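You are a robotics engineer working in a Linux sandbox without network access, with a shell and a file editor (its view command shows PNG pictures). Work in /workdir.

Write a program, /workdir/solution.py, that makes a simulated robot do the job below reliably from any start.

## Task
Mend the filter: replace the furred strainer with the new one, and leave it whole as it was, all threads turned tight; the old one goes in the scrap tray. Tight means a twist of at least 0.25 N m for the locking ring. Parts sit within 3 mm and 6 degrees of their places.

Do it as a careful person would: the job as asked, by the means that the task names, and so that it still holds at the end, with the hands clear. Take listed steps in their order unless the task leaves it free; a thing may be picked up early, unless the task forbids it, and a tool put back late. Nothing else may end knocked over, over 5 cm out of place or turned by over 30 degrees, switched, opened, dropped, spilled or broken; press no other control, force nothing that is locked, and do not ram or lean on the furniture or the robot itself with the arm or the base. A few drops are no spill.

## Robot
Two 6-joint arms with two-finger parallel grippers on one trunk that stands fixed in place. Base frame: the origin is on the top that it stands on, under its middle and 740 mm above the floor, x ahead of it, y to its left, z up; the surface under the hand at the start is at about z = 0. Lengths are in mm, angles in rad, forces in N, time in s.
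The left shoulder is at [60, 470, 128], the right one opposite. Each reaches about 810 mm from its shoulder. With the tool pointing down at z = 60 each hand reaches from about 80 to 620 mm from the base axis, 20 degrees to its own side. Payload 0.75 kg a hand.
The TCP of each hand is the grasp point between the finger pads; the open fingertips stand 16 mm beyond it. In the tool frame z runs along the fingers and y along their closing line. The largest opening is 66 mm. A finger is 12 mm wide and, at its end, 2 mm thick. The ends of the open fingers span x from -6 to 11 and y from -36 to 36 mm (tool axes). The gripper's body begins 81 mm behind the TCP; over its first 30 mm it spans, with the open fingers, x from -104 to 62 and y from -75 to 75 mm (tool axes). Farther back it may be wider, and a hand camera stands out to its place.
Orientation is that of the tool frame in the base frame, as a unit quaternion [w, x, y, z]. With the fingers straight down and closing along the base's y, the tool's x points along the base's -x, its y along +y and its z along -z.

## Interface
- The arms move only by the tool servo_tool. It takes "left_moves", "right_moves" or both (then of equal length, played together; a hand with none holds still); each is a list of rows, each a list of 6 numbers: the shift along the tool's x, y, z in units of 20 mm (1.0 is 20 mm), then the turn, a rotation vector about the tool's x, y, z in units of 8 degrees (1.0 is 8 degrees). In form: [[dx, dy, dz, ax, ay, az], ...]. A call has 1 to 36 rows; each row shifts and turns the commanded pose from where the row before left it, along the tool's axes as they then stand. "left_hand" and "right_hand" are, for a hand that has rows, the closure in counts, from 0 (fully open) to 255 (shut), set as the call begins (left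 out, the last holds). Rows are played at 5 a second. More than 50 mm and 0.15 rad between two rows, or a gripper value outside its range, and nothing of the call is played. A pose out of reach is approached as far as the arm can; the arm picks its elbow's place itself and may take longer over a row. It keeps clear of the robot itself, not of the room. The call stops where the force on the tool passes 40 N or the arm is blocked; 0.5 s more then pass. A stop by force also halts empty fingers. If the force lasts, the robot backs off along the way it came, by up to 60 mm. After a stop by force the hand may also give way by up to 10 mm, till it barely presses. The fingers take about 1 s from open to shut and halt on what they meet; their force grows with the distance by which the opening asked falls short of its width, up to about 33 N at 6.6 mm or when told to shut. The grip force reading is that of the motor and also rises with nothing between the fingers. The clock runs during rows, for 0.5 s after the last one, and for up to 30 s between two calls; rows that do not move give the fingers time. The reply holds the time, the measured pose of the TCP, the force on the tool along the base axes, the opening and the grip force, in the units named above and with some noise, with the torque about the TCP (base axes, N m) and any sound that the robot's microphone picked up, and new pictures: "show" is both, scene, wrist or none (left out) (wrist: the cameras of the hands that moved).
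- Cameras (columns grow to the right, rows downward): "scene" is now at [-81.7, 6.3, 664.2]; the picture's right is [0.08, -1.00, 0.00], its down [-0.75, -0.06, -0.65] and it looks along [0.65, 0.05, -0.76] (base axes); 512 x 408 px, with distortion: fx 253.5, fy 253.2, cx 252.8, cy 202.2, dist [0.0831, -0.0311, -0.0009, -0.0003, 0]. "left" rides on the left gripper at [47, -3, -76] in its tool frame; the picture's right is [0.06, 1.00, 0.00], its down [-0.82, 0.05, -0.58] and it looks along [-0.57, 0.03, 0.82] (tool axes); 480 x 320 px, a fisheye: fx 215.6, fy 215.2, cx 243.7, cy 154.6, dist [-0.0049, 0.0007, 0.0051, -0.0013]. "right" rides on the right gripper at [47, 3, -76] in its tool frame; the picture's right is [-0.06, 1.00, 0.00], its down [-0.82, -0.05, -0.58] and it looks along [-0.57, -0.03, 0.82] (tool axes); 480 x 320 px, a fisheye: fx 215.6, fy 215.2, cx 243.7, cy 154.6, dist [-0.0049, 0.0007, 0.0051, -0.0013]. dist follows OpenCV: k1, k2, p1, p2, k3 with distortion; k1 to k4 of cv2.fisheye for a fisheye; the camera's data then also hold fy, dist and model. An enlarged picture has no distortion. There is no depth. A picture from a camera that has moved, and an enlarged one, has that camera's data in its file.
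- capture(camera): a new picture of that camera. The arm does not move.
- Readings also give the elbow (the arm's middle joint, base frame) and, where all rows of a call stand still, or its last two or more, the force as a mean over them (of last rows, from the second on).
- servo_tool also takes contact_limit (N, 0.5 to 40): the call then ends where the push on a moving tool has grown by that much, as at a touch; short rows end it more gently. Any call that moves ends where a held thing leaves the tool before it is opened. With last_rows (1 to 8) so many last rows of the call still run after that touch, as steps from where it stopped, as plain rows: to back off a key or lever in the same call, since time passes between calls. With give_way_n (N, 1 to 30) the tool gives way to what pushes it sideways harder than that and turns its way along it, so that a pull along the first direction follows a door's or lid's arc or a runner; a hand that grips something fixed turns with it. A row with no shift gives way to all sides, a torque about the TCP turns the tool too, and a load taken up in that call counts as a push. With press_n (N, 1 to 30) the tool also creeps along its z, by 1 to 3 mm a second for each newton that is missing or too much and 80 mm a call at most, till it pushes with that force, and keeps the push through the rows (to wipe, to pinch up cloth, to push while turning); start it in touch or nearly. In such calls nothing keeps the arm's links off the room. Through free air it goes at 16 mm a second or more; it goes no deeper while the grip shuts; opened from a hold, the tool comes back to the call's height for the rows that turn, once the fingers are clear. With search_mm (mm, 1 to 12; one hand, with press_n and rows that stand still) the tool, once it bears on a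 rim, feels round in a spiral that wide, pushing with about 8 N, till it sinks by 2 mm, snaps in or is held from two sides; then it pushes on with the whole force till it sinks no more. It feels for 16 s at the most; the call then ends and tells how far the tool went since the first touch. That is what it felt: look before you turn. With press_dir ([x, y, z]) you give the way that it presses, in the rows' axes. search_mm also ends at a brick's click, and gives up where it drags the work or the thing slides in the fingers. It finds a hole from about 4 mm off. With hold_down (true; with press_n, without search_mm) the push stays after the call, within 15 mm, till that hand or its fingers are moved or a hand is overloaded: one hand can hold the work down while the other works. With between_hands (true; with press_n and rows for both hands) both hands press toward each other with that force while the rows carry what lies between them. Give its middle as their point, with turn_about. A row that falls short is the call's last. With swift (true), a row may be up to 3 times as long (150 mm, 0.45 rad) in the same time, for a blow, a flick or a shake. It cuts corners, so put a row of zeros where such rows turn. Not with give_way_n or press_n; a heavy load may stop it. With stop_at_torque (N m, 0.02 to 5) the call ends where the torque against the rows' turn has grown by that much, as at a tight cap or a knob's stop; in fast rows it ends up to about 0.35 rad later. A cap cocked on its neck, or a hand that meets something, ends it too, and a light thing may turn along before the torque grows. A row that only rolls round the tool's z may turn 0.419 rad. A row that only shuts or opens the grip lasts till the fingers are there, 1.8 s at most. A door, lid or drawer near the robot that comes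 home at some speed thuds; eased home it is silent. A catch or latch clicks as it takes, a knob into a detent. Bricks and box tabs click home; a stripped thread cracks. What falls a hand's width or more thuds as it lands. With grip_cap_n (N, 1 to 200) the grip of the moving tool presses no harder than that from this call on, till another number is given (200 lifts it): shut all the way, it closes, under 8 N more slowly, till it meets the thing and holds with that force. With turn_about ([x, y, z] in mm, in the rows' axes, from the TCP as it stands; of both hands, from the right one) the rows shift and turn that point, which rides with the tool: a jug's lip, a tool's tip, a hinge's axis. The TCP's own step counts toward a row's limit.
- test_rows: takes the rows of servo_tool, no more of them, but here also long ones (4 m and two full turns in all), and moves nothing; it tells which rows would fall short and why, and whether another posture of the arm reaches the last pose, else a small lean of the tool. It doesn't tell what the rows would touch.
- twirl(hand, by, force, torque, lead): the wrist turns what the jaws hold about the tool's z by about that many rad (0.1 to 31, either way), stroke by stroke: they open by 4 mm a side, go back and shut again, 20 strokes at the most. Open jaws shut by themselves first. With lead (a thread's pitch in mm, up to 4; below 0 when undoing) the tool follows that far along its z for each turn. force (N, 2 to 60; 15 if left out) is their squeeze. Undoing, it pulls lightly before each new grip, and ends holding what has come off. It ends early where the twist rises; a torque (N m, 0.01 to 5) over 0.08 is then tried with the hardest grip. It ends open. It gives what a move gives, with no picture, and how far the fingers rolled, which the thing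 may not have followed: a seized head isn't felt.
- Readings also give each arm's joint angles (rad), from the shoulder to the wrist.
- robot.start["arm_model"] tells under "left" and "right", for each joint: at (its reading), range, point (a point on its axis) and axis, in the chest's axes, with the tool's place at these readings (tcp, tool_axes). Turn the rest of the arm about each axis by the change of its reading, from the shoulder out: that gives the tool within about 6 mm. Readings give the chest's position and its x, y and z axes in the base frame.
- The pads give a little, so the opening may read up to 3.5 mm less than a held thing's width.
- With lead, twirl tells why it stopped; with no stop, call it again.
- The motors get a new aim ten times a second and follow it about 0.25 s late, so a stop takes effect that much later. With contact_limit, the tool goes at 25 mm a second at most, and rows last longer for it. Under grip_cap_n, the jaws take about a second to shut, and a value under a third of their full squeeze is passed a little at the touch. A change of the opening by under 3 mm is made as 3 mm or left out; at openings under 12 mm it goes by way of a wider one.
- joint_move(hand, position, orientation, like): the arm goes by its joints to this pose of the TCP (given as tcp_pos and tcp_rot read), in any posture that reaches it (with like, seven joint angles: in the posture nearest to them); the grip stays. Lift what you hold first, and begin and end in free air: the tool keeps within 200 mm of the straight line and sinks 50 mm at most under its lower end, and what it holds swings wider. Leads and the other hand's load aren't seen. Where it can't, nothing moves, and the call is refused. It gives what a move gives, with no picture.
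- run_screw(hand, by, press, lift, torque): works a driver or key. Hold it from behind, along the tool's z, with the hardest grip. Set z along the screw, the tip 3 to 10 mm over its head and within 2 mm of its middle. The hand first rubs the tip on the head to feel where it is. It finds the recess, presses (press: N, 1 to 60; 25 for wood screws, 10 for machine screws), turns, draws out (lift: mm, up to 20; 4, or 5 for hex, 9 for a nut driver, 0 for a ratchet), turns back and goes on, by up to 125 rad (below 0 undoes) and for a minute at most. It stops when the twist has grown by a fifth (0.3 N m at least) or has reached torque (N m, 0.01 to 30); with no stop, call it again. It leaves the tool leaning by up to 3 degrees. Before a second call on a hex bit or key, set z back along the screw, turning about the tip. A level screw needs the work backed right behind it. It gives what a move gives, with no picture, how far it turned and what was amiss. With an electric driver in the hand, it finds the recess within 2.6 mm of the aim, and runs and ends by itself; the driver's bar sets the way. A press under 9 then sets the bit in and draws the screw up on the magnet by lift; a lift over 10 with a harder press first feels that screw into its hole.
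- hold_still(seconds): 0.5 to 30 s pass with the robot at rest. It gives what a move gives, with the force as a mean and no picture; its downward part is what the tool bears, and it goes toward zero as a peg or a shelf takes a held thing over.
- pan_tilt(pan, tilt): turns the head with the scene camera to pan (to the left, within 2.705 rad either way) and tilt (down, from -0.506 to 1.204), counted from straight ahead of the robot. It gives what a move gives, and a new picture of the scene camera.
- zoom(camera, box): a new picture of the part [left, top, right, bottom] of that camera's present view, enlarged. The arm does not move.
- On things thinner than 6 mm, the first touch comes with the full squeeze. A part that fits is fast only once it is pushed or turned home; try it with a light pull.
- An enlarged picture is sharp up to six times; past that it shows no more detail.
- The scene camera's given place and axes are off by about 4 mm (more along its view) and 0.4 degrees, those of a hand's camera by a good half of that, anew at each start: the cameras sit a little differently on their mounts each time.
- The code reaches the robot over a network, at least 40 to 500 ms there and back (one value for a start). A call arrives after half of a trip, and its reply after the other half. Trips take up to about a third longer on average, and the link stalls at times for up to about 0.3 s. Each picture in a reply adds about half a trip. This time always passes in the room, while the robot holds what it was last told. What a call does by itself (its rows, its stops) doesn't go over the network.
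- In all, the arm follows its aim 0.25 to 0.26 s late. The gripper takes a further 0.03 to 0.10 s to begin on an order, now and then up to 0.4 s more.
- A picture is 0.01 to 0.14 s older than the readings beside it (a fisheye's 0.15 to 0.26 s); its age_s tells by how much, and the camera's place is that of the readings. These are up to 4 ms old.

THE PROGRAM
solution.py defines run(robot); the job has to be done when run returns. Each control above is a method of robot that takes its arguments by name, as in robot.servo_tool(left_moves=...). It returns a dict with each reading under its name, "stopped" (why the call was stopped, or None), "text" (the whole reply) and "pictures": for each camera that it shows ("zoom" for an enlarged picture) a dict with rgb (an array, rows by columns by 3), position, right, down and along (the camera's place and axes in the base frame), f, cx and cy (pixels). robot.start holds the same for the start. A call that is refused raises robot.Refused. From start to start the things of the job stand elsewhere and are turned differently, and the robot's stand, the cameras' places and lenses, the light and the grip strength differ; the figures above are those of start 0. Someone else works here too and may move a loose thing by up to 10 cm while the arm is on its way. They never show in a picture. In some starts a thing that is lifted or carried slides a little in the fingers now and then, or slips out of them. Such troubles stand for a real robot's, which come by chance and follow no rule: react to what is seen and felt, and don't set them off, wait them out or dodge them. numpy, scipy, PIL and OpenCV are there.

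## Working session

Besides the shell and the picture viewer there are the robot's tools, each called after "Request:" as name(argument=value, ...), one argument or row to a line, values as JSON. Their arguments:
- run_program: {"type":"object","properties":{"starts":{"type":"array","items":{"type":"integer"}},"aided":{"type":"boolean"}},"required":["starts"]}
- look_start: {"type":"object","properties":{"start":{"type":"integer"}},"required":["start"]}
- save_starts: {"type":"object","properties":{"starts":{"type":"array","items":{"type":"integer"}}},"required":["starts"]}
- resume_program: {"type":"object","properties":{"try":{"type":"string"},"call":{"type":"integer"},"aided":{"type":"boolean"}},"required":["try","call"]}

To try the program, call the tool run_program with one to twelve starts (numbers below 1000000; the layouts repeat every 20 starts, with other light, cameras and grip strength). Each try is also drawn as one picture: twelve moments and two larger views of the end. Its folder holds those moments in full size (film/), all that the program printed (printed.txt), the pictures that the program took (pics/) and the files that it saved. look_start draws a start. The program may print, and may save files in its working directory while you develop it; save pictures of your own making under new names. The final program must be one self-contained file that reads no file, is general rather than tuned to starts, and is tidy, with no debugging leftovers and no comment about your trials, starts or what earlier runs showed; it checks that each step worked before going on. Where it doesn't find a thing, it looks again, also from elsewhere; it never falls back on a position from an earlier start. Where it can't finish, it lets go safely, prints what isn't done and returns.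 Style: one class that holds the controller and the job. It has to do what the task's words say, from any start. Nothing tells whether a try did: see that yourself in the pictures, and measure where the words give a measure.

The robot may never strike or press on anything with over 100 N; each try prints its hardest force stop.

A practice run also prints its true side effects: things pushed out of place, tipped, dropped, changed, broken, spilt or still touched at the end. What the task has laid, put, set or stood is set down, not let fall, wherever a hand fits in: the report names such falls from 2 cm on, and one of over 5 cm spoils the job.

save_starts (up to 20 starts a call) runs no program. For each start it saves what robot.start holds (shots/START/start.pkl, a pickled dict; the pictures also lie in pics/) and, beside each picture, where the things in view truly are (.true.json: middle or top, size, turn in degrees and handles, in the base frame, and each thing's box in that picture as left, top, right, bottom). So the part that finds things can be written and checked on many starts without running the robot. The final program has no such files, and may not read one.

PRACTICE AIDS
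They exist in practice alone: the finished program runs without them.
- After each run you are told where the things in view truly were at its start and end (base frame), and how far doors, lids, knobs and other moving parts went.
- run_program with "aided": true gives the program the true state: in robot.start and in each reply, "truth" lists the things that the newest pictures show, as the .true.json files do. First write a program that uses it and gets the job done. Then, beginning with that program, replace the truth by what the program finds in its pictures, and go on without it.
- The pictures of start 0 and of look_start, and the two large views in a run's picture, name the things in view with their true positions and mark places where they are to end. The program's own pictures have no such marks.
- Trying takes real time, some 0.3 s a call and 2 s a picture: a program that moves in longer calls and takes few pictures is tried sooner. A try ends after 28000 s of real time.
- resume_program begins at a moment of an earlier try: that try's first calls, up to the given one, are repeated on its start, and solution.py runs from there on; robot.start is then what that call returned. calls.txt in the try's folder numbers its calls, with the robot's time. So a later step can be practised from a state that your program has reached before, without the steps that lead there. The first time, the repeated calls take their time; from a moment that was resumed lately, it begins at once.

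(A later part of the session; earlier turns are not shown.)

```bash
cd /workdir; sed -n 1,420p dev/main.py
```

```text
"""Replaces the strainer of a water filter.

The filter is taken apart from the top (ring, bowl, cap, strainer) and built up again in reverse.
Things are found by fitting their outlines to pictures; the same fits keep the arms calibrated
against the filter's head. Lengths are in mm, angles in rad, forces in N, twists in N m.
"""
from collections import namedtuple
from functools import partial
from itertools import product

import cv2
import numpy as np
from scipy.ndimage import gaussian_filter1d
from scipy.spatial.transform import Rotation

HANDS = ("left", "right")
UP = np.array([0.0, 0.0, 1.0])
POINTING_DOWN = np.diag([-1.0, 1.0, -1.0])

# The joints that move, and how far friction typically keeps each behind its aim.
JOINTS = [0, 1, 3, 4, 5, 6]
FRICTION_LAG = np.array([5.0, 12.0, 9.0, 2.0, 2.0, 2.0]) * 1e-3

# What is estimated along the way: each arm's joint offsets, and x, y and yaw of the filter's head.
SLOT = {"left": slice(0, 6), "right": slice(6, 12), "head": slice(12, 15)}

# A shut finger in the tool's axes: where it grips, its edges (from, to, outward) and its hull.
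GRIP_POINT = np.array([3.0, 0.0, 11.0])
FINGER_EDGES = (((7.0, -0.16, 16.05), (-0.5, -0.22, 15.96), (0, -1, 0)),
                ((-3.0, 0.16, 12.3), (-18.6, 4.53, -30.0), (0, -1, 0)),
                ((12.3, 11.02, -5.0), (8.6, 2.64, 14.0), (1, 0, 0)))
FINGER_HULL = np.array([[-3, -1, 17], [10, -1, 17], [10, 4, 17], [-3, 4, 17],
                        [-27, 5, -50], [20, 5, -50], [22, 36, -50], [-27, 36, -50]], float)

# The open hand in the tool's axes: points on the backs of its fingers and across its body and camera.
OPEN_FINGER = np.linspace(np.linspace([-3, 37, 17], [10, 37, 17], 6), np.linspace([-27, 69, -50], [22, 69, -50], 6), 9)
OPEN_HAND = np.r_[np.r_[OPEN_FINGER, OPEN_FINGER * [1, -1, 1]].reshape(-1, 3),
                  list(product(np.linspace(-104, 62, 18), np.linspace(-75, 75, 16), [-72]))]

WORKSPACE, TILE = np.array([[-60.0, -490.0], [500.0, 490.0]]), 140.0
TRAVEL_HEIGHT, MAST_ROOM = 190.0, 150.0
ATTEMPTS = 10

# A shape is a list of upright pieces: cylinders (size is the radius) or boxes (half the sides).
# A piece without a tint only hides what lies behind it.
Piece = namedtuple("Piece", "tint size low high")
PLATE = [Piece("blue", (70, 55), 0, 10), Piece(None, 30, 10, 50)]
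SCRAP_TRAY = [Piece("red", (80, 80), 0, 25)]
SEAT = [Piece("black", 16.8, 54.5, 57.5), Piece(None, 5.5, 58, 71)]
RING = [Piece("dark", 29.1, 0.5, 19)]
GLASS = [Piece("glass", 20, 10, 96.5)]
STUB = Piece(None, 8.5, 70, 78)
INSIDES = Piece(None, 21, 70, 152)
LEAST_LEVEL = {"rust": 0.3}

# grip: where it is held; width: the opening there; seat: its height on the head; entry: the
# height from which it is guided by what is under it; tier: how many parts go on before it.
Part = namedtuple("Part", "shape top grip width seat entry tier")
PARTS = {"old strainer": Part([Piece("rust", 15, 0, 70), STUB], 78, 50, 28.5, 58, 71, 0),
         "new strainer": Part([Piece("white", 15, 0, 70), STUB], 78, 50, 28.5, 58, 71, 0),
         "cap": Part([Piece("blue", 13, 1.3, 13.7)], 15, 13, 24.7, 128, 136, 1),
         "bowl": Part(RING + GLASS, 98, 58, 38.7, 54, 152, 2)}
ORDER = ["new strainer", "cap", "bowl"]

# The bowl is in the way of a grip from above, so a leaning hand swings round the ring's axis.
RING_LEAN, RING_SWING, RING_GRIP, RING_WIDTH, RING_PULL = 0.61, 0.9, 12.5, 56.7, 12.0
# The ring's height when tight and when off its thread, and how far it hangs below a lifted bowl.
RING_TIGHT, RING_FREE, RING_HANG, PITCH = 45.0, 51.0, 9.0, 2.0
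RUNNING_TWIST, TWIST_AIM, TWIST_ENOUGH = 0.1, 0.39, 0.3
# The farthest that the hand can lean either way with its fingertips near the table.
LOW_LEANS = (0.87, -0.61)

Fit = namedtuple("Fit", "pose change covariance share")
inverse = np.linalg.inv


def turn(vector):
    return cv2.Rodrigues(np.asarray(vector, float))[0]


def unit(v):
    return v / (np.linalg.norm(v, axis=-1, keepdims=True) + 1e-12)


def frame(position=(0, 0, 0), axes=np.eye(3)):
    pose = np.eye(4)
    pose[:3, :3], pose[:3, 3] = axes, position
    return pose


def moved(pose, points):
    return np.asarray(points, float) @ pose[:3, :3].T + pose[:3, 3]


def nudged(pose, change):
    """The pose shifted by change[:3] and turned by change[3:] in its own axes."""
    return pose @ frame(change[:3], turn(change[3:]))


def gap(a, b):
    """Shift and turn, in outer axes, that lead from pose a to pose b."""
    return np.r_[b[:3, 3] - a[:3, 3], Rotation.from_matrix(b[:3, :3] @ a[:3, :3].T).as_rotvec()]


def row_between(a, b):
    """The row for the servo that leads from pose a to pose b."""
    step = gap(np.eye(4), inverse(a) @ b)
    return np.r_[step[:3] / 20, step[3:] / np.radians(8)].tolist()


def off_mast(xy):
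    """The nearest place over which a hand passes clear of the camera's mast."""
    return unit(xy) * max(np.linalg.norm(xy), MAST_ROOM)


def grip_frame(lean):
    """The upright frame between the fingertips of a leaning tool, in the tool's axes."""
    return frame(GRIP_POINT, (turn([0, -lean, 0]) @ POINTING_DOWN).T)


def variances(*deviations):
    return np.diag(np.square(deviations, dtype=float))


def camera_pose(picture):
    axes = np.array([picture["right"], picture["down"], picture["along"]], float).T
    return frame(picture["position"], Rotation.from_matrix(axes).as_matrix())


def project(picture, points):
    """Pixels of points that are given in the camera's axes."""
    x, y, z = np.moveaxis(points, -1, 0)
    k = picture.get("dist")
    if picture.get("model") == "fisheye":
        r = np.hypot(x, y) + 1e-9
        t = np.minimum(np.arctan2(r, z), 1.5)
        g = t * np.polyval([k[3], k[2], k[1], k[0], 1], t * t) / r
        a, b = x * g, y * g
    else:
        a, b = x / np.maximum(z, 1.0), y / np.maximum(z, 1.0)
        if k is not None:
            g = np.polyval([k[4], k[1], k[0], 1], np.minimum(a * a + b * b, 2.5))
            a, b = a * g, b * g
    return np.stack([a * picture["f"] + picture["cx"], b * picture.get("fy", picture["f"]) + picture["cy"]], -1)


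def in_view(picture, pixels, margin=0):
    return ((pixels >= margin) & (pixels <= np.array(picture["rgb"].shape[1::-1]) - 1 - margin)).all(-1)


def sample(image, pixels):
    return cv2.remap(image, pixels.astype(np.float32), None, cv2.INTER_LINEAR, borderMode=cv2.BORDER_REPLICATE)


def log_colours(picture):
    return np.log(cv2.GaussianBlur(picture["rgb"].astype(np.float32), (0, 0), 0.7) + 20)


def colour_cast(picture):
    """The camera's cast, from the darkest things in view: the robot's own grey parts."""
    colours = log_colours(picture).reshape(-1, 3)
    colours = colours[colours.mean(1) > 3.5]
    light = colours.mean(1)
    return np.median((colours - light[:, None])[light <= np.quantile(light, 0.15)], axis=0)


def whiteness(colours, cast):
    """High where the picture is bright and as near to grey as its cast and its overexposure allow."""
    grey = np.minimum((colours - cast).max(2, keepdims=True) + cast, np.log(np.float32(275)))
    return 0.3 * colours.min(2) - np.minimum((grey - colours).max(2), 0.3)


def tinted(picture, tint):
    """An image of two layers: one in which things of that tint stand out, and the brightness."""
    if tint not in picture:
        colours = log_colours(picture)
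        r, g, b = np.moveaxis(colours, 2, 0)
        light = (r + g + b) / 3
        layer = {"blue": lambda: np.maximum(b - (g + r) / 2, -0.1),
                 "glass": lambda: np.clip(b - r, -0.1, 0.3) - 0.3 * light,
                 "red": lambda: np.maximum(r - g, 0.2),
                 "rust": lambda: np.clip(r - g, -0.1, 0.35) + np.clip(g - b, 0.1, 0.35),
                 "white": lambda: whiteness(colours, picture["cast"]),
                 "dark": lambda: -0.4 * light - np.clip(2 * g - r - b, -0.05, 0.2) - 0.5 * np.clip(b - r - 0.1, 0, 0.4),
                 "black": lambda: -0.5 * light}[tint]()
        picture[tint] = np.dstack([layer, picture["rgb"].mean(2, np.float32) + 20])
    return picture[tint]


def raised(shape, height):
    return [piece._replace(low=piece.low + height, high=piece.high + height) for piece in shape]


def hull_points(shape, margin=0.0):
    points = []
    for piece in shape:
        if np.isscalar(piece.size):
            angle = np.arange(12) * np.pi / 6
            rim = np.c_[np.cos(angle), np.sin(angle)] * (piece.size + margin)
        else:
            rim = np.array([[1, 1], [1, -1], [-1, -1], [-1, 1]]) * np.add(piece.size, margin)
        points += [np.c_[rim, np.full(len(rim), z)] for z in (piece.low, piece.high)]
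    return np.concatenate(points)


def box_outline(piece, eye, n=20, rounding=2.0):
    """Rows of (point, tangent, outward normal) along the silhouette of a flat box."""
    sides = []
    for axis, sign in ((0, 1), (0, -1), (1, 1), (1, -1)):
        out, along = sign * np.eye(3)[axis], np.eye(3)[1 - axis]
        near = eye @ out > piece.size[axis]
        line = out * (piece.size[axis] - rounding) + UP * (piece.low + rounding if near else piece.high - rounding)
        line = line + np.linspace(-1, 1, n)[:, None] * along * (piece.size[1 - axis] - 8)
        normal = unit(np.cross(along, line - eye))
        normal *= np.sign(normal @ (out - UP if near else out + UP))[:, None]
        sides.append(np.stack([line + rounding * normal, np.tile(along, (n, 1)), normal], 1))
    return np.concatenate(sides)


def cylinder_outline(piece, eye, n=14):
    """Rows of (point, tangent, outward normal) along the silhouette of a cylinder."""
    toward = np.arctan2(eye[1], eye[0])
    half = np.arccos(min(1.0, piece.size / np.hypot(eye[0], eye[1])))
    spread = np.linspace(-0.93, 0.93, n)
    near, far = toward + half * spread, toward + np.pi + (np.pi - half) * spread
    heights = (piece.low + piece.high + spread * (piece.high - piece.low)) / 2
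    strokes = [(near if eye[2] > piece.low else far, piece.low, True),
               (far if eye[2] > piece.high else near, piece.high, True),
               (np.full(n, toward - half), heights, False),
               (np.full(n, toward + half), heights, False)]
    rows = []
    for angle, z, is_rim in strokes:
        out = np.c_[np.cos(angle), np.sin(angle), np.zeros(n)]
        tangent = np.cross(UP, out) if is_rim else np.tile(UP, (n, 1))
        rows.append(np.stack([out * piece.size + np.outer(z, UP), tangent, out], 1))
    return np.concatenate(rows)


def hidden(piece, eye, points):
    """Which points the cylinder hides from the eye."""
    ray = points - eye
    rise = np.where(np.abs(ray[:, 2]) < 1e-9, 1e-9, ray[:, 2])
    a, b = np.sort(np.clip([(piece.low + 0.1 - eye[2]) / rise, (piece.high - 0.1 - eye[2]) / rise], 0, 1), axis=0)
    t = np.clip(-(ray[:, :2] @ eye[:2]) / ((ray[:, :2] ** 2).sum(1) + 1e-9), a, b)
    return (b > a) & (np.linalg.norm(eye[:2] + t[:, None] * ray[:, :2], axis=1) < piece.size + 0.5)


def outline(shape, eye):
    """The visible silhouette of a shape, as a list of (tint, rows)."""
    solid = [piece for piece in shape if np.isscalar(piece.size) and piece.tint != "glass"]
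    strokes = []
    for piece in shape:
        if piece.tint:
            rows = (cylinder_outline if np.isscalar(piece.size) else box_outline)(piece, eye)
            for other in solid:
                if other is not piece:
                    rows = rows[~hidden(other, eye, rows[:, 0])]
            strokes.append((piece.tint, rows))
    return strokes


def find_edges(image, pixels, normals, reach):
    """How far along its normal from each pixel the tint falls off, how steeply and from what level,
    and whether the picture is washed out there.

    The image holds tint and brightness; weighting by the latter keeps an edge from drifting to its darker side.
    """
    steps = np.arange(-reach - 3, reach + 3.01, 0.5)
    line = pixels[:, None] + steps[:, None] * normals[:, None]
    across = (normals[:, ::-1] * [-1, 1])[:, None]
    profile = np.mean([sample(image, line + side * across) for side in (-2, -1, 0, 1, 2)], axis=0)
    fall = -2 * gaussian_filter1d(profile[..., 0], 2.0, axis=1, order=1)
    contrast = fall * profile[..., 1]
    each = np.arange(len(pixels))
    rough = 6 + (fall[:, 6:-6] / (1 + (steps[6:-6] / reach) ** 2)).argmax(1)
    best = rough - 3 + contrast[each[:, None], rough[:, None] + np.arange(-3, 4)].argmax(1)
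    a, b, c = (contrast[each, best + i] for i in (-1, 0, 1))
    shift = steps[best] + 0.25 * np.clip((a - c) / np.minimum(a - 2 * b + c, -1e-6), -1, 1)
    return shift, fall[each, rough], profile[each, rough - 6, 0], profile[..., 1].min(1) > 268


def fit_outline(picture, pose, strokes_for, prior, reaches, blocked=None, change=np.zeros(6)):
    """Fit a thing's pose in the camera's axes, searching ever nearer to its outline.

    Returns the change of the pose, its covariance and the share of the outline that was found.
    """
    information, share = inverse(prior), 0.0
    for reach in reaches:
        now = nudged(pose, change)
        found, wanted = [np.zeros((0, 8))], 0
        for tint, rows in strokes_for(inverse(now)[:3, 3]):
            at, ahead, out = (project(picture, moved(now, rows[:, 0] + 0.1 * d)) for d in (0, rows[:, 1], rows[:, 2]))
            normal = unit(ahead - at)[:, ::-1] * [-1, 1]
            normal *= np.sign(((out - at) * normal).sum(1))[:, None]
            keep = in_view(picture, at, 4)
            if blocked is not None:
                keep[keep] = ~blocked[at[keep, 1].astype(int), at[keep, 0].astype(int)]
            if not keep.any():
                continue
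            grain = moved(now, rows[keep, 0])[:, 2] / picture["f"]
            span = max(4, round(reach / np.median(grain)))
            shift, fall, level, washed_out = find_edges(tinted(picture, tint), at[keep], normal[keep], span)
            edges = np.c_[rows[keep, 0], normal[keep], at[keep] + shift[:, None] * normal[keep], grain]
            clear = (fall > 0.008) & (level > LEAST_LEVEL.get(tint, -np.inf))
            found.append(edges[clear])
            wanted += np.where(washed_out & ~clear, 0.25, 1).sum()
        found = np.concatenate(found)
        if len(found) < 10:
            return np.zeros(6), prior, 0.0

        def misses(y):
            offset = project(picture, moved(nudged(pose, y), found[:, :3])) - found[:, 5:7]
            return (offset * found[:, 3:5]).sum(1) * found[:, 7]

        tolerance = np.maximum(0.3, 0.6 * found[:, 7])
        for width in (1.0, 0.5, 0.25, 0.25, 0.25):
            miss = misses(change)
            slope = np.array([misses(change + 1e-4 * e) - miss for e in np.eye(6)]).T / 1e-4
            weight = 1 / (1 + (miss / np.maximum(tolerance, width * reach)) ** 2) ** 2 / (2 * tolerance) ** 2
            covariance = inverse(information + slope.T @ (slope * weight[:, None]))
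            change = change - covariance @ (information @ change + slope.T @ (weight * miss))
        share = (np.abs(misses(change)) < 2.5 * tolerance).sum() / wanted
    picture.setdefault("marks", []).append((project(picture, moved(nudged(pose, change), found[:, :3])), found[:, 5:7], share))  # DEBUG
    return change, covariance, share


def scan(picture, camera, pose, shape, span):
    """Slide a shape over the table. Returns how well its outline stands out at best, and that pose."""
    step = 4.0 if np.isscalar(shape[0].size) else 10.0
    line = np.arange(-span, span + 1, step)
    shifts, scores = np.stack(np.meshgrid(line, line, 0), -1).reshape(-1, 1, 3), []
    for tint, rows in outline(shape, moved(inverse(pose), camera[:3, 3])):
        if len(rows):
            sides = (moved(pose, rows[::2, 0] + side * rows[::2, 2]) + shifts for side in (-step, step))
            inner, outer = (project(picture, moved(inverse(camera), points)) for points in sides)
            contrast = (sample(tinted(picture, tint), inner) - sample(tinted(picture, tint), outer))[..., 0]
            scores.append(np.tanh(contrast / 0.15) * (in_view(picture, inner) & in_view(picture, outer)))
    score = np.concatenate(scores, 1).mean(1)
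    return score.max(), frame(shifts[score.argmax(), 0]) @ pose


def carrying_height(name):
    return max(PARTS[name].entry + 20, 120)


def excess(twists):
    """The twists read so far, less that of the freely running ring, which includes the arm's friction."""
    twists = np.array([RUNNING_TWIST] * 5 + twists)
    return twists - np.median(twists)


def at_stop(twists):
    """Whether the ring has met its stop: the last twists are high, or have stayed raised for long."""
    last = excess(twists)
    return (last[-2:].min() > 0.25 and last[-2:].mean() > TWIST_AIM) or last[-5:].min() > 0.2


class FilterChange:
    """The controller of both arms and the job. A step that goes wrong raises RuntimeError."""

    def __init__(self, robot):
        self.robot = robot
        self.troubles = (RuntimeError, ValueError, robot.Refused)
        self.reading = start = robot.start
        self.lens = dict(start["pictures"])
        self.cast = {camera: colour_cast(picture) for camera, picture in self.lens.items()}
        self.belief = np.zeros(15)
        self.spread = variances(*[0.03, 0.03, 0.03, 0.04, 0.04, 0.04] * 2, 0, 0, 0)
        self.arm, self.mount, self.guide, self.held, self.as_gripped = {}, {}, {}, {}, {}
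        self.aim, self.way, self.lag, self.doubt = {}, {}, {}, {}
        chest = frame(start["chest position"], np.array(start["chest axes"]).T)
        for hand in HANDS:
            model = start["arm_model"][hand]
            axes = Rotation.from_matrix(np.array(model["tool_axes"]).T).as_matrix()
            self.arm[hand] = dict(at=np.array(model["at"])[JOINTS], range=np.array(model["range"])[JOINTS],
                                  point=moved(chest, np.array(model["point"])[JOINTS]),
                                  axis=unit(np.array(model["axis"])[JOINTS] @ chest[:3, :3].T),
                                  tool=chest @ frame(model["tcp"], axes))
            self.mount[hand] = inverse(self.read_pose(hand)) @ camera_pose(self.lens[hand])
            self.guide[hand], self.held[hand] = grip_frame(0), None
            self.aim[hand], self.way[hand] = self.joints(hand), np.zeros(6)
            self.lag[hand] = np.c_[np.zeros(6), FRICTION_LAG]
            self.doubt[hand] = np.array([variances(5e-3, 0.3 * lag) for lag in FRICTION_LAG])
        self.stack = ["old strainer", "cap", "bowl"]
        self.ring_height, self.screwed, self.tight = RING_TIGHT, True, False
        self.places, self.table, self.tried = {}, None, []
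        self.registered, self.active = set(), None

    # ---- kinematics ----

    def forward(self, hand, q):
        """The tool's pose at these joint angles, and its derivatives by them."""
        arm, pose, points, axes = self.arm[hand], np.eye(4), [], []
        for point, axis, angle in zip(arm["point"], arm["axis"], q - arm["at"]):
            points.append(moved(pose, point))
            axes.append(pose[:3, :3] @ axis)
            step = turn(axis * angle)
            pose = pose @ frame(point - step @ point, step)
        pose = pose @ arm["tool"]
        return pose, np.r_[np.cross(axes, pose[:3, 3] - points).T, np.transpose(axes)]

    def backward(self, hand, goal, q):
        """Joint angles near q that give the pose."""
        weight = np.array([1, 1, 1, 200, 200, 200.0])
        for _ in range(60):
            pose, jacobian = self.forward(hand, q)
            miss, jacobian = gap(pose, goal) * weight, jacobian * weight[:, None]
            size = np.linalg.norm(miss)
            if size < 0.01:
                break
            step = np.linalg.solve(jacobian.T @ jacobian + np.eye(6) * (1 + size), jacobian.T @ miss)
            q = np.clip(q + step * min(1, 0.4 / np.abs(step).max()), *self.arm[hand]["range"].T)
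        if size > 2:
            raise RuntimeError("the %s arm cannot reach %s" % (hand, goal[:3, 3].round()))
        return q

    def read_pose(self, hand):
        w, x, y, z = self.reading[hand + "_tcp_rot"]
        return frame(self.reading[hand + "_tcp_pos"], Rotation.from_quat([x, y, z, w]).as_matrix())
```

```bash
cd /workdir; sed -n 420,830p dev/main.py
```

```text
    def joints(self, hand):
        """The calibrated joint angles; the finer reading of the TCP makes up for their rounding."""
        q = np.array(self.reading[hand + "_joint angles"])[JOINTS]
        pose, jacobian = self.forward(hand, q)
        jacobian, miss = jacobian[:3], self.read_pose(hand)[:3, 3] - pose[:3, 3]
        return q + jacobian.T @ np.linalg.solve(jacobian @ jacobian.T + np.eye(3) * 5e3, miss) + self.belief[SLOT[hand]]

    def pose(self, hand):
        return self.forward(hand, self.joints(hand))[0]

    def point(self, hand):
        """Where the guided point is: between the fingertips, or at the foot of the held part."""
        return (self.pose(hand) @ self.guide[hand])[:3, 3]

    def force(self, hand):
        return np.array(self.reading[hand + "_contact_force"])

    def outward(self, hand, place):
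        return np.asarray(place)[..., :2] - self.arm[hand]["point"][0, :2]

    def station(self, hand, place, swing=0.0, lean=None):
        """The tool's pose that has the guided frame, or leaning fingertips, at the place, facing from the shoulder."""
        x, y = self.outward(hand, place)
        guide = self.guide[hand] if lean is None else grip_frame(lean)
        return frame(place, turn(UP * (np.arctan2(y, x) + swing))) @ inverse(guide)

    def nearest_hand(self, *places):
        return min(HANDS, key=lambda hand: max(np.linalg.norm(self.outward(hand, place)) for place in places))

    def lean_for(self, hand, height, *places):
        """The least lean with which the arm reaches over the places without stretching."""
        distance = max(np.linalg.norm(self.outward(hand, place)) for place in places)
        leans = np.arange(0.35, 0.9, 0.03)
        span = np.hypot(distance - 211 * np.sin(leans), height + 211 * np.cos(leans) - self.arm[hand]["point"][1, 2])
        return leans[np.maximum(span, 560).argmin()]

    # ---- motion ----

    def call(self, name, **arguments):
        reply = getattr(self.robot, name)(**arguments)
        if "left_tcp_pos" in reply:
            self.reading = reply
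        return reply

    def rows_to(self, hand, aims):
        """The rows that lead the commanded pose through these joint angles."""
        rows, q = [], self.aim[hand]
        pose = self.forward(hand, q)[0]
        for aim in aims:
            span = gap(pose, self.forward(hand, aim)[0])
            shift, angle = np.linalg.norm(span[:3]), np.linalg.norm(span[3:])
            n = 1 + int(max(shift / 40, angle / 0.13, np.abs(aim - q).max() / 0.2))
            for i in range(1, n + 1):
                last, pose = pose, self.forward(hand, q + (aim - q) * i / n)[0]
                rows.append(row_between(last, pose))
            q = aim
        self.aim[hand] = q
        return rows

    def can_reach(self, hand, goals):
        """Whether the arm gets to each of these poses without meeting the robot's own body."""
        try:
            aims = [self.backward(hand, goal, self.joints(hand)) - self.belief[SLOT[hand]] for goal in goals]
        except RuntimeError:
            return False
        poses = [self.forward(hand, q)[0] for q in (self.aim[hand], *(aims + self.lag[hand][:, 0]))]
        rows = [row_between(a, b) for a, b in zip(poses, poses[1:])]
        return "fall short" not in self.call("test_rows", **{hand + "_moves": rows})["text"]

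    def send(self, hand, rows, **options):
        """Play the rows. Returns why they were stopped, if they were."""
        for i in range(0, len(rows), 36):
            reply = self.call("servo_tool", **{hand + "_moves": rows[i:i + 36]}, **options)
            stopped = reply["stopped"] or ("the %s arm fell short" % hand if "out of reach" in reply["text"] else None)
            if stopped:
                self.aim[hand] = self.joints(hand) - self.belief[SLOT[hand]]
                self.way[hand] = np.zeros(6)
                self.doubt[hand][:, 0, 0] += 1e-2 ** 2
                return stopped
        return None

    def follow(self, hand, path, free=True, **options):
        """Lead the joints through the path, aiming ahead of each by what its friction holds back."""
        lag, offset, begin = self.lag[hand], self.belief[SLOT[hand]], self.joints(hand)
        q, aim, aims, driven = begin, self.aim[hand], [], np.zeros(6, bool)
        for goal in path:
            going = np.abs(goal - q) > 5e-4
            self.way[hand] = np.where(going, np.sign(goal - q), self.way[hand])
            q = np.where(going, goal, q)
            aim = np.where(going, q - offset + lag[:, 0] + self.way[hand] * lag[:, 1], aim)
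            aims.append(aim)
            driven |= going
        stopped = self.send(hand, self.rows_to(hand, aims), **options)
        if stopped:
            raise RuntimeError(stopped)
        if free:
            self.learn_lag(hand, driven, np.abs(q - begin)[:5].max())

    def learn_lag(self, hand, driven, distance):
        """A Kalman step on each driven joint's sag and friction, from how far it trails its aim."""
        lag, trail = self.lag[hand], self.aim[hand] - self.joints(hand) + self.belief[SLOT[hand]]
        drift = 1e-3 + 0.02 * distance
        for j in np.flatnonzero(driven):
            doubt = self.doubt[hand][j] + variances(drift, 30 * drift * FRICTION_LAG[j])
            h = np.array([1, self.way[hand][j]])
            gain = doubt @ h / (h @ doubt @ h + (1e-3 + 0.1 * FRICTION_LAG[j]) ** 2)
            lag[j] += gain * (trail[j] - h @ lag[j])
            lag[j, 1] = np.clip(lag[j, 1], 0.3 * FRICTION_LAG[j], 2.0 * FRICTION_LAG[j])
            self.doubt[hand][j] = doubt - np.outer(gain, h @ doubt)

    def go(self, hand, *goals, step=25.0, **options):
        """Move the tool along straight lines through the poses."""
        q, path = self.joints(hand), []
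        pose = self.forward(hand, q)[0]
        for goal in goals:
            span = gap(pose, goal)
            n = 1 + int(max(np.linalg.norm(span[:3]) / step, np.linalg.norm(span[3:]) / 0.1))
            for t in np.arange(1, n + 1) / n:
                q = self.backward(hand, frame(pose[:3, 3] + t * span[:3], turn(t * span[3:]) @ pose[:3, :3]), q)
                path.append(q)
            pose = goal
        self.follow(hand, path, **options)

    def travel(self, hand, place, height=TRAVEL_HEIGHT, swing=0.0):
        """Go to the place from above, crossing the table no lower than the height."""
        here = self.point(hand)
        rise = [frame(UP * (height - here[2])) @ self.pose(hand)] if here[2] < height - 8 else []
        line = np.linspace(np.r_[here[:2], max(height, here[2])], np.r_[place[:2], max(height, place[2])],
                           2 + int(np.linalg.norm(place[:2] - here[:2]) / 74))
        across = [self.station(hand, np.r_[off_mast(p[:2]), p[2]]) for p in line[1:-1]]
        down = [self.station(hand, p, swing) for p in ([line[-1], place] if height > place[2] else [place])]
        self.go(hand, *rise, *across, *down)

    def settle(self, hand, place, within, swing=0.0):
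        """Bring the guided point to rest at the place."""
        goal = self.station(hand, place, swing)
        for _ in range(8):
            q, miss = self.joints(hand), place - self.point(hand)
            pose, jacobian = self.forward(hand, q)
            lean = np.linalg.norm(gap(pose, goal)[3:])
            if np.linalg.norm(miss * [1, 1, 0.35]) < within and lean < 0.02:
                break
            if np.linalg.norm(self.force(hand)) > 22:
                raise RuntimeError("something is in the way of the %s hand" % hand)
            if lean < 0.015:
                lever = jacobian[:3, :3] + np.cross(jacobian[3:, :3].T, self.point(hand) - pose[:3, 3]).T
                q[:3] += lever.T @ np.linalg.solve(lever @ lever.T + np.eye(3) * 300, miss)
                self.follow(hand, [q])
            else:
                self.go(hand, goal)
        self.debug("settle", _, place - self.point(hand))  # DEBUG

    def lower(self, hand, place, swing=0.0, step=2.5):
        """Go down, step by step, until something bears the hand. Returns how far above the place that is."""
        free_force = self.force(hand)[2]
        for z in np.arange(self.point(hand)[2] - step, place[2] - 25, -step):
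            self.go(hand, self.station(hand, np.r_[place[:2], z], swing))
            force = self.force(hand)
            self.debug("lower", z, self.point(hand) - np.r_[place[:2], z], force)  # DEBUG
            if force[2] > max(free_force, 1.0) + 4.5 or np.linalg.norm(force) > 22:
                return self.point(hand)[2] - place[2]
            free_force += 0.3 * min(force[2] - free_force, 1.0)
        raise RuntimeError("the %s hand feels nothing under it" % hand)

    def relax(self, hand):
        """Aim where the joints are, so that the hand neither presses nor springs back."""
        self.way[hand] = np.zeros(6)
        self.send(hand, self.rows_to(hand, [self.joints(hand) - self.belief[SLOT[hand]] + self.lag[hand][:, 0]]))

    def jaws(self, hand, shut):
        self.send(hand, [[0.0] * 6], **{hand + "_hand": 255 if shut else 0})
        return self.reading[hand + "_opening"]

    def release(self, hand):
        self.relax(hand)
        self.jaws(hand, False)
        self.held[hand] = None
        self.guide[hand] = frame(GRIP_POINT, self.guide[hand][:3, :3])

    def rest(self, hand):
        """Take the hand out of the way, to its own side."""
        x, y, _ = self.arm[hand]["point"][0]
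        name = self.held[hand]
        if not name:
            self.guide[hand] = grip_frame(0.35)
        height = carrying_height(name) if name else TRAVEL_HEIGHT
        self.travel(hand, np.array([x + 256, y - 45 * np.sign(y), height if name else 240]), height)

    def withdraw(self, hand):
        """Leave off whatever the hand was doing; it keeps a part that it still holds."""
        name = self.held[hand]
        if name and abs(self.jaws(hand, True) - PARTS[name].width) < 4:
            self.inspect_load(hand)
        else:
            self.release(hand)
        self.rest(hand)

    def make_room(self, hand):
        if self.active not in (None, hand):
            self.rest(self.active)
        self.active = hand

    def use(self, hand):
        """Make room for this hand at the filter, and calibrate it there the first time."""
        self.make_room(hand)
        if hand not in self.registered:
            for lean in (0.0, 0.2, -0.2):
                self.go(hand, self.pose(hand) @ self.guide[hand] @ inverse(grip_frame(lean)))
                self.guide[hand] = grip_frame(lean)
                if self.calibrate_mount(hand):
                    break
            self.guide[hand] = grip_frame(0.35)
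            self.view_head(hand, 100, 210)
            self.view_head(hand, 60, 170)
            self.registered.add(hand)

    # ---- vision ----

    def head(self, z=0.0):
        return np.r_[self.belief[SLOT["head"]][:2], z]

    def camera(self, name):
        return camera_pose(self.lens[name]) if name == "scene" else self.pose(name) @ self.mount[name]

    def enlarge(self, camera, points):
        """An enlarged picture of points that are given in the camera's axes."""
        lens = self.lens[camera]
        size = np.array(lens["rgb"].shape[1::-1])
        pixels = project(lens, points)
        low = np.clip(pixels.min(0) - 6, 0, size - 30)
        high = np.clip(pixels.max(0) + 6, low + 30, size)
        reply = self.call("zoom", camera=camera, box=[int(v) for v in (*low, *high)])
        return dict(reply["pictures"]["zoom"], cast=self.cast[camera])

    def blocked(self, hand, picture, by_load):
        """Where the fingers, and on request what they hold, cover the hand's picture."""
        half = [0, self.reading[hand + "_opening"] / 2, 0]
        hulls = [(FINGER_HULL + half) * [1, side, 1] for side in (1, -1)]
        if by_load and self.held[hand]:
            hulls += [moved(self.guide[hand], hull_points([piece], 1.5)) for piece in self.shape(self.held[hand])]
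        mask = np.zeros(picture["rgb"].shape[:2], np.uint8)
        for hull in hulls:
            pixels = project(picture, moved(inverse(self.mount[hand]), hull))
            cv2.fillConvexPoly(mask, cv2.convexHull(np.clip(pixels, -5e3, 5e3).astype(np.int32)), 1)
        return mask > 0

    def shape(self, name, fitted=False):
        """A part's shape as it is now: the ring rides on the thread, hangs on the bowl or lies around it."""
        if name == "bowl" and fitted:
            return raised(RING, self.ring_height - PARTS[name].seat) + GLASS
        if name == "bowl" and name in self.held.values():
            return raised(RING, -RING_HANG) + GLASS
        return PARTS[name].shape

    def filter_shape(self):
        if "bowl" in self.stack:
            return PLATE + raised(RING, self.ring_height) + [INSIDES]
        return PLATE + ([piece for name in self.stack for piece in raised(PARTS[name].shape, PARTS[name].seat)] or SEAT)

    def sight(self, camera, guesses, shape, prior, search=0.0, is_load=False):
        """Fit a shape that is expected at the first of these poses, or else at another or within the search."""
        eye = self.camera(camera)
        hull = hull_points([piece for piece in shape if piece.tint], search + 4)
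        picture = self.enlarge(camera, np.concatenate([moved(inverse(eye) @ guess, hull) for guess in guesses]))
        blocked = self.blocked(camera, picture, not is_load) if camera in HANDS else None
        best, to_beat = None, -1.0
        for guess, span in product(guesses, (0, search) if search else (0,)):
            narrow = np.isscalar(shape[0].size) and guess is guesses[0]
            reaches = (5, 3, 1.5, 1) if narrow else (14, 8, 5, 3, 1.5, 1)
            start = gap(np.eye(4), inverse(guess) @ scan(picture, eye, guess, shape, span)[1])
            change, covariance, share = fit_outline(picture, inverse(eye) @ guess, partial(outline, shape),
                                                    prior, reaches, blocked, start)
            if share > to_beat:
                to_beat = share + (0.02 if best else 0.06)
                best = Fit(nudged(guess, change), change, covariance, share)
            if to_beat > 0.98:
                break
        self.debug_fit(camera, shape, best, picture)  # DEBUG
        return best

    def calibrate_mount(self, hand):
        """Find where the hand's camera sits, from the edges of the fingers."""
        half = [0, self.reading[hand + "_opening"] / 2, 0]
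        rows = np.concatenate([np.stack(np.broadcast_arrays(np.linspace(a, b, 14) + half, unit(b - a), out), 1)
                               for a, b, out in np.array(FINGER_EDGES)])
        rows = np.r_[rows, rows * [1, -1, 1]]
        seen = inverse(self.mount[hand])
        picture = self.enlarge(hand, moved(seen, np.r_[rows[:, 0] + 4, rows[:, 0] - 4]))
        change, _, share = fit_outline(picture, seen, lambda eye: [("black", rows)],
                                       variances(4, 4, 4, 0.003, 0.003, 0.003), (8, 4, 2, 1, 1))
        self.debug("mount", hand, change * [1, 1, 1, 57, 57, 57], share, picture=picture)  # DEBUG
        if share > 0.6:
            self.mount[hand] = inverse(nudged(seen, change))
        return share > 0.6

    def unsettle_head(self, shift, yaw):
        """Allow for the head having shifted on the table."""
        self.spread[SLOT["head"], SLOT["head"]] += variances(shift, shift, yaw)

    def look(self, hand):
        """Correct the arm's joint offsets and the head's pose from a picture of the filter."""
        shape = self.filter_shape()
        self.spread[SLOT[hand], SLOT[hand]] += np.eye(6) * 2e-3 ** 2
        for search in (0 if hand in self.registered else 60, 40):
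            head = frame(self.head(), turn(UP * self.belief[-1]))
            tool, jacobian = self.forward(hand, self.joints(hand))
            jacobian[:3] += np.cross(jacobian[3:].T, head[:3, 3] - tool[:3, 3]).T
            slope = np.zeros((6, 15))
            slope[:, SLOT[hand]] = -jacobian
            slope[[0, 1, 5], SLOT["head"]] = np.eye(3)
            slope = np.kron(np.eye(2), head[:3, :3].T) @ slope
            prior = slope @ self.spread @ slope.T + variances(0.3, 0.3, 0.3, 1e-3, 1e-3, 1e-3)
            _, change, covariance, share = self.sight(hand, [head], shape, prior, search)
            self.debug("  surprise", change @ inverse(prior) @ change)  # DEBUG
            if share > 0.65 and change @ inverse(prior) @ change < 40:
                gain = self.spread @ slope.T @ inverse(prior)
                self.belief += gain @ change
                self.spread -= gain @ (prior - covariance) @ gain.T
                self.debug_head(hand)  # DEBUG
                return
            self.unsettle_head(20, 0.15)
            self.spread[SLOT[hand], SLOT[hand]] += np.eye(6) * 8e-3 ** 2
        raise RuntimeError("the filter is not where it was")

    def view_head(self, hand, back, height):
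        """Look at the filter from a little way off."""
        place = self.head(height) - back * np.r_[unit(self.outward(hand, self.head())), 0]
        self.travel(hand, place, height)
        self.look(hand)

    def inspect(self, hand, name, search=0.0):
        """Measure where a part stands on the table or a tray."""
        guess = frame(self.places[name])
        fit = self.sight(hand, [guess], self.shape(name), variances(15, 15, 4, 0.01, 0.01, 1e-3), search)
        if fit.share < 0.55:
            raise RuntimeError("the %s is not where it was" % name)
        self.places[name] = fit.pose[:3, 3]
        self.debug_part(name, fit.pose)  # DEBUG

    def inspect_load(self, hand):
        """Measure how the part sits in the fingers: it may have slid down or swung between them."""
        name, tool = self.held[hand], self.pose(hand)
        hold = moved(inverse(self.as_gripped[hand]), GRIP_POINT)
        guesses = [tool @ self.as_gripped[hand] @ frame(hold, turn([0, swing, 0])) @ frame(-hold - UP * slide)
                   for swing in (0, -0.25, 0.25) for slide in np.arange(0, max(PARTS[name].top - hold[2], 0) + 6, 8)]
        lever = np.eye(6)
        lever[0, 4], lever[1, 3] = -hold[2], hold[2]
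        prior = lever @ variances(1.5, 0.5, 3, 0.02, 0.06, 1e-3) @ lever.T
        fit = self.sight(hand, guesses, self.shape(name), prior, is_load=True)
        if fit.share > 0.68:
            self.guide[hand] = inverse(tool) @ fit.pose
        self.debug_part(name, self.pose(hand) @ self.guide[hand])  # DEBUG

    def is_seated(self, camera, name, head):
        """Whether the part is seen to sit squarely in its place on the head."""
        seat = head @ frame(UP * PARTS[name].seat)
        fit = self.sight(camera, [seat], self.shape(name, fitted=True), variances(1, 1, 4, 0.03, 0.03, 1e-3))
        self.debug_part(name, fit.pose)  # DEBUG
        return fit.share > 0.6 and abs(fit.change[2]) < 4 and np.linalg.norm(fit.change[3:]) < 0.1

    def find(self, camera, shape):
        """Search what the camera sees of the table, around the filter. Returns the thing's pose, or None."""
        picture = dict(self.call("capture", camera=camera)["pictures"][camera], cast=self.cast[camera])
        eye = self.camera(camera)
        yaws = [0.0] if np.isscalar(shape[0].size) else np.arange(0, np.pi, 0.2)
        tiles = product(*(np.arange(low + TILE / 2, high, TILE) for low, high in WORKSPACE.T), yaws)
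        found = [scan(picture, eye, frame([x, y, 0], turn(UP * yaw)), shape, TILE / 2) for x, y, yaw in tiles]
        for _, guess in sorted(found, key=lambda hit: -hit[0])[:3]:
            fit = self.sight(camera, [guess], shape, variances(15, 15, 4, 0.007, 0.007, 0.2))
            if fit.share > 0.6 and (shape is PLATE or np.linalg.norm(fit.pose[:3, 3] - self.head()) > 60):
                return fit.pose
        return None

    def locate(self, name, shape):
        """Find a thing with the scene camera or, failing that, with a hand's camera from above."""
        pose = self.find("scene", shape)
        for hand, x in product(HANDS, (150, 280)):
            if pose is None and not self.held[hand]:
                self.make_room(hand)
                self.guide[hand] = grip_frame(0.1)
                self.travel(hand, np.array([x, 0.55 * self.arm[hand]["point"][0, 1], 240]))
                pose = self.find(hand, shape)
                self.rest(hand)
        if pose is None:
            raise RuntimeError("the %s is not to be seen" % name)
        self.debug_part(name, pose)  # DEBUG
        return pose

    def free_spots(self, hand):
        """Places on the bare table where the hand can stand a part and later fetch the others, the best first."""
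        cells = np.stack(np.meshgrid(*(np.arange(low, high + 60, 5.0) for low, high in WORKSPACE.T)), -1)
        pixels = project(self.table, moved(inverse(self.camera("scene")), np.dstack([cells, cells[..., 0] * 0])))
        colours = cv2.blur(sample(log_colours(self.table), pixels), (3, 3))
        colours -= np.median(colours, axis=(0, 1))
        light = colours.mean(2, keepdims=True)
        bare = (np.abs(colours - light).max(2) < 0.05) & (np.abs(light[..., 0]) < 0.6) & in_view(self.table, pixels)
        room = 5 * cv2.distanceTransform(np.pad(bare, 1).astype(np.uint8), cv2.DIST_L2, 5)[1:-1, 1:-1]
        way, reach = unit(self.outward(hand, cells)), np.linalg.norm(self.outward(hand, cells), axis=2)
        apart = np.min([np.linalg.norm(cells - place[:2] + shift, axis=2)
                        for place in (self.head(), *self.places.values())
                        for shift in (0, -50 * way, 50 * unit(self.outward(hand, place)))], axis=0)
        from_mast = np.linalg.norm(cells - np.maximum((cells * way).sum(2, keepdims=True), 0) * way, axis=2)
        margin = np.min([room - 45, apart - 115, from_mast - 130, reach - 260, 540 - reach,
                         cells[..., 0] - 30, 415 - cells[..., 0]], axis=0)
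        score = np.minimum(margin, 18) - 0.03 * np.linalg.norm(cells - self.head()[:2], axis=2)
        fit = (room > 35) & (margin > -60)
        if not fit.any():
            raise RuntimeError("there is no room on the table")
        self.debug("spot", hand, cells[fit][score[fit].argmax()], margin[fit][score[fit].argmax()], fit.sum(), picture=dict(rgb=np.dstack([bare * 120, (margin > 0) * 255, (score > score.max() - .01) * 255]).astype(np.uint8)))  # DEBUG
        return np.pad(cells[fit][np.argsort(-score[fit])], ((0, 0), (0, 1)))
```

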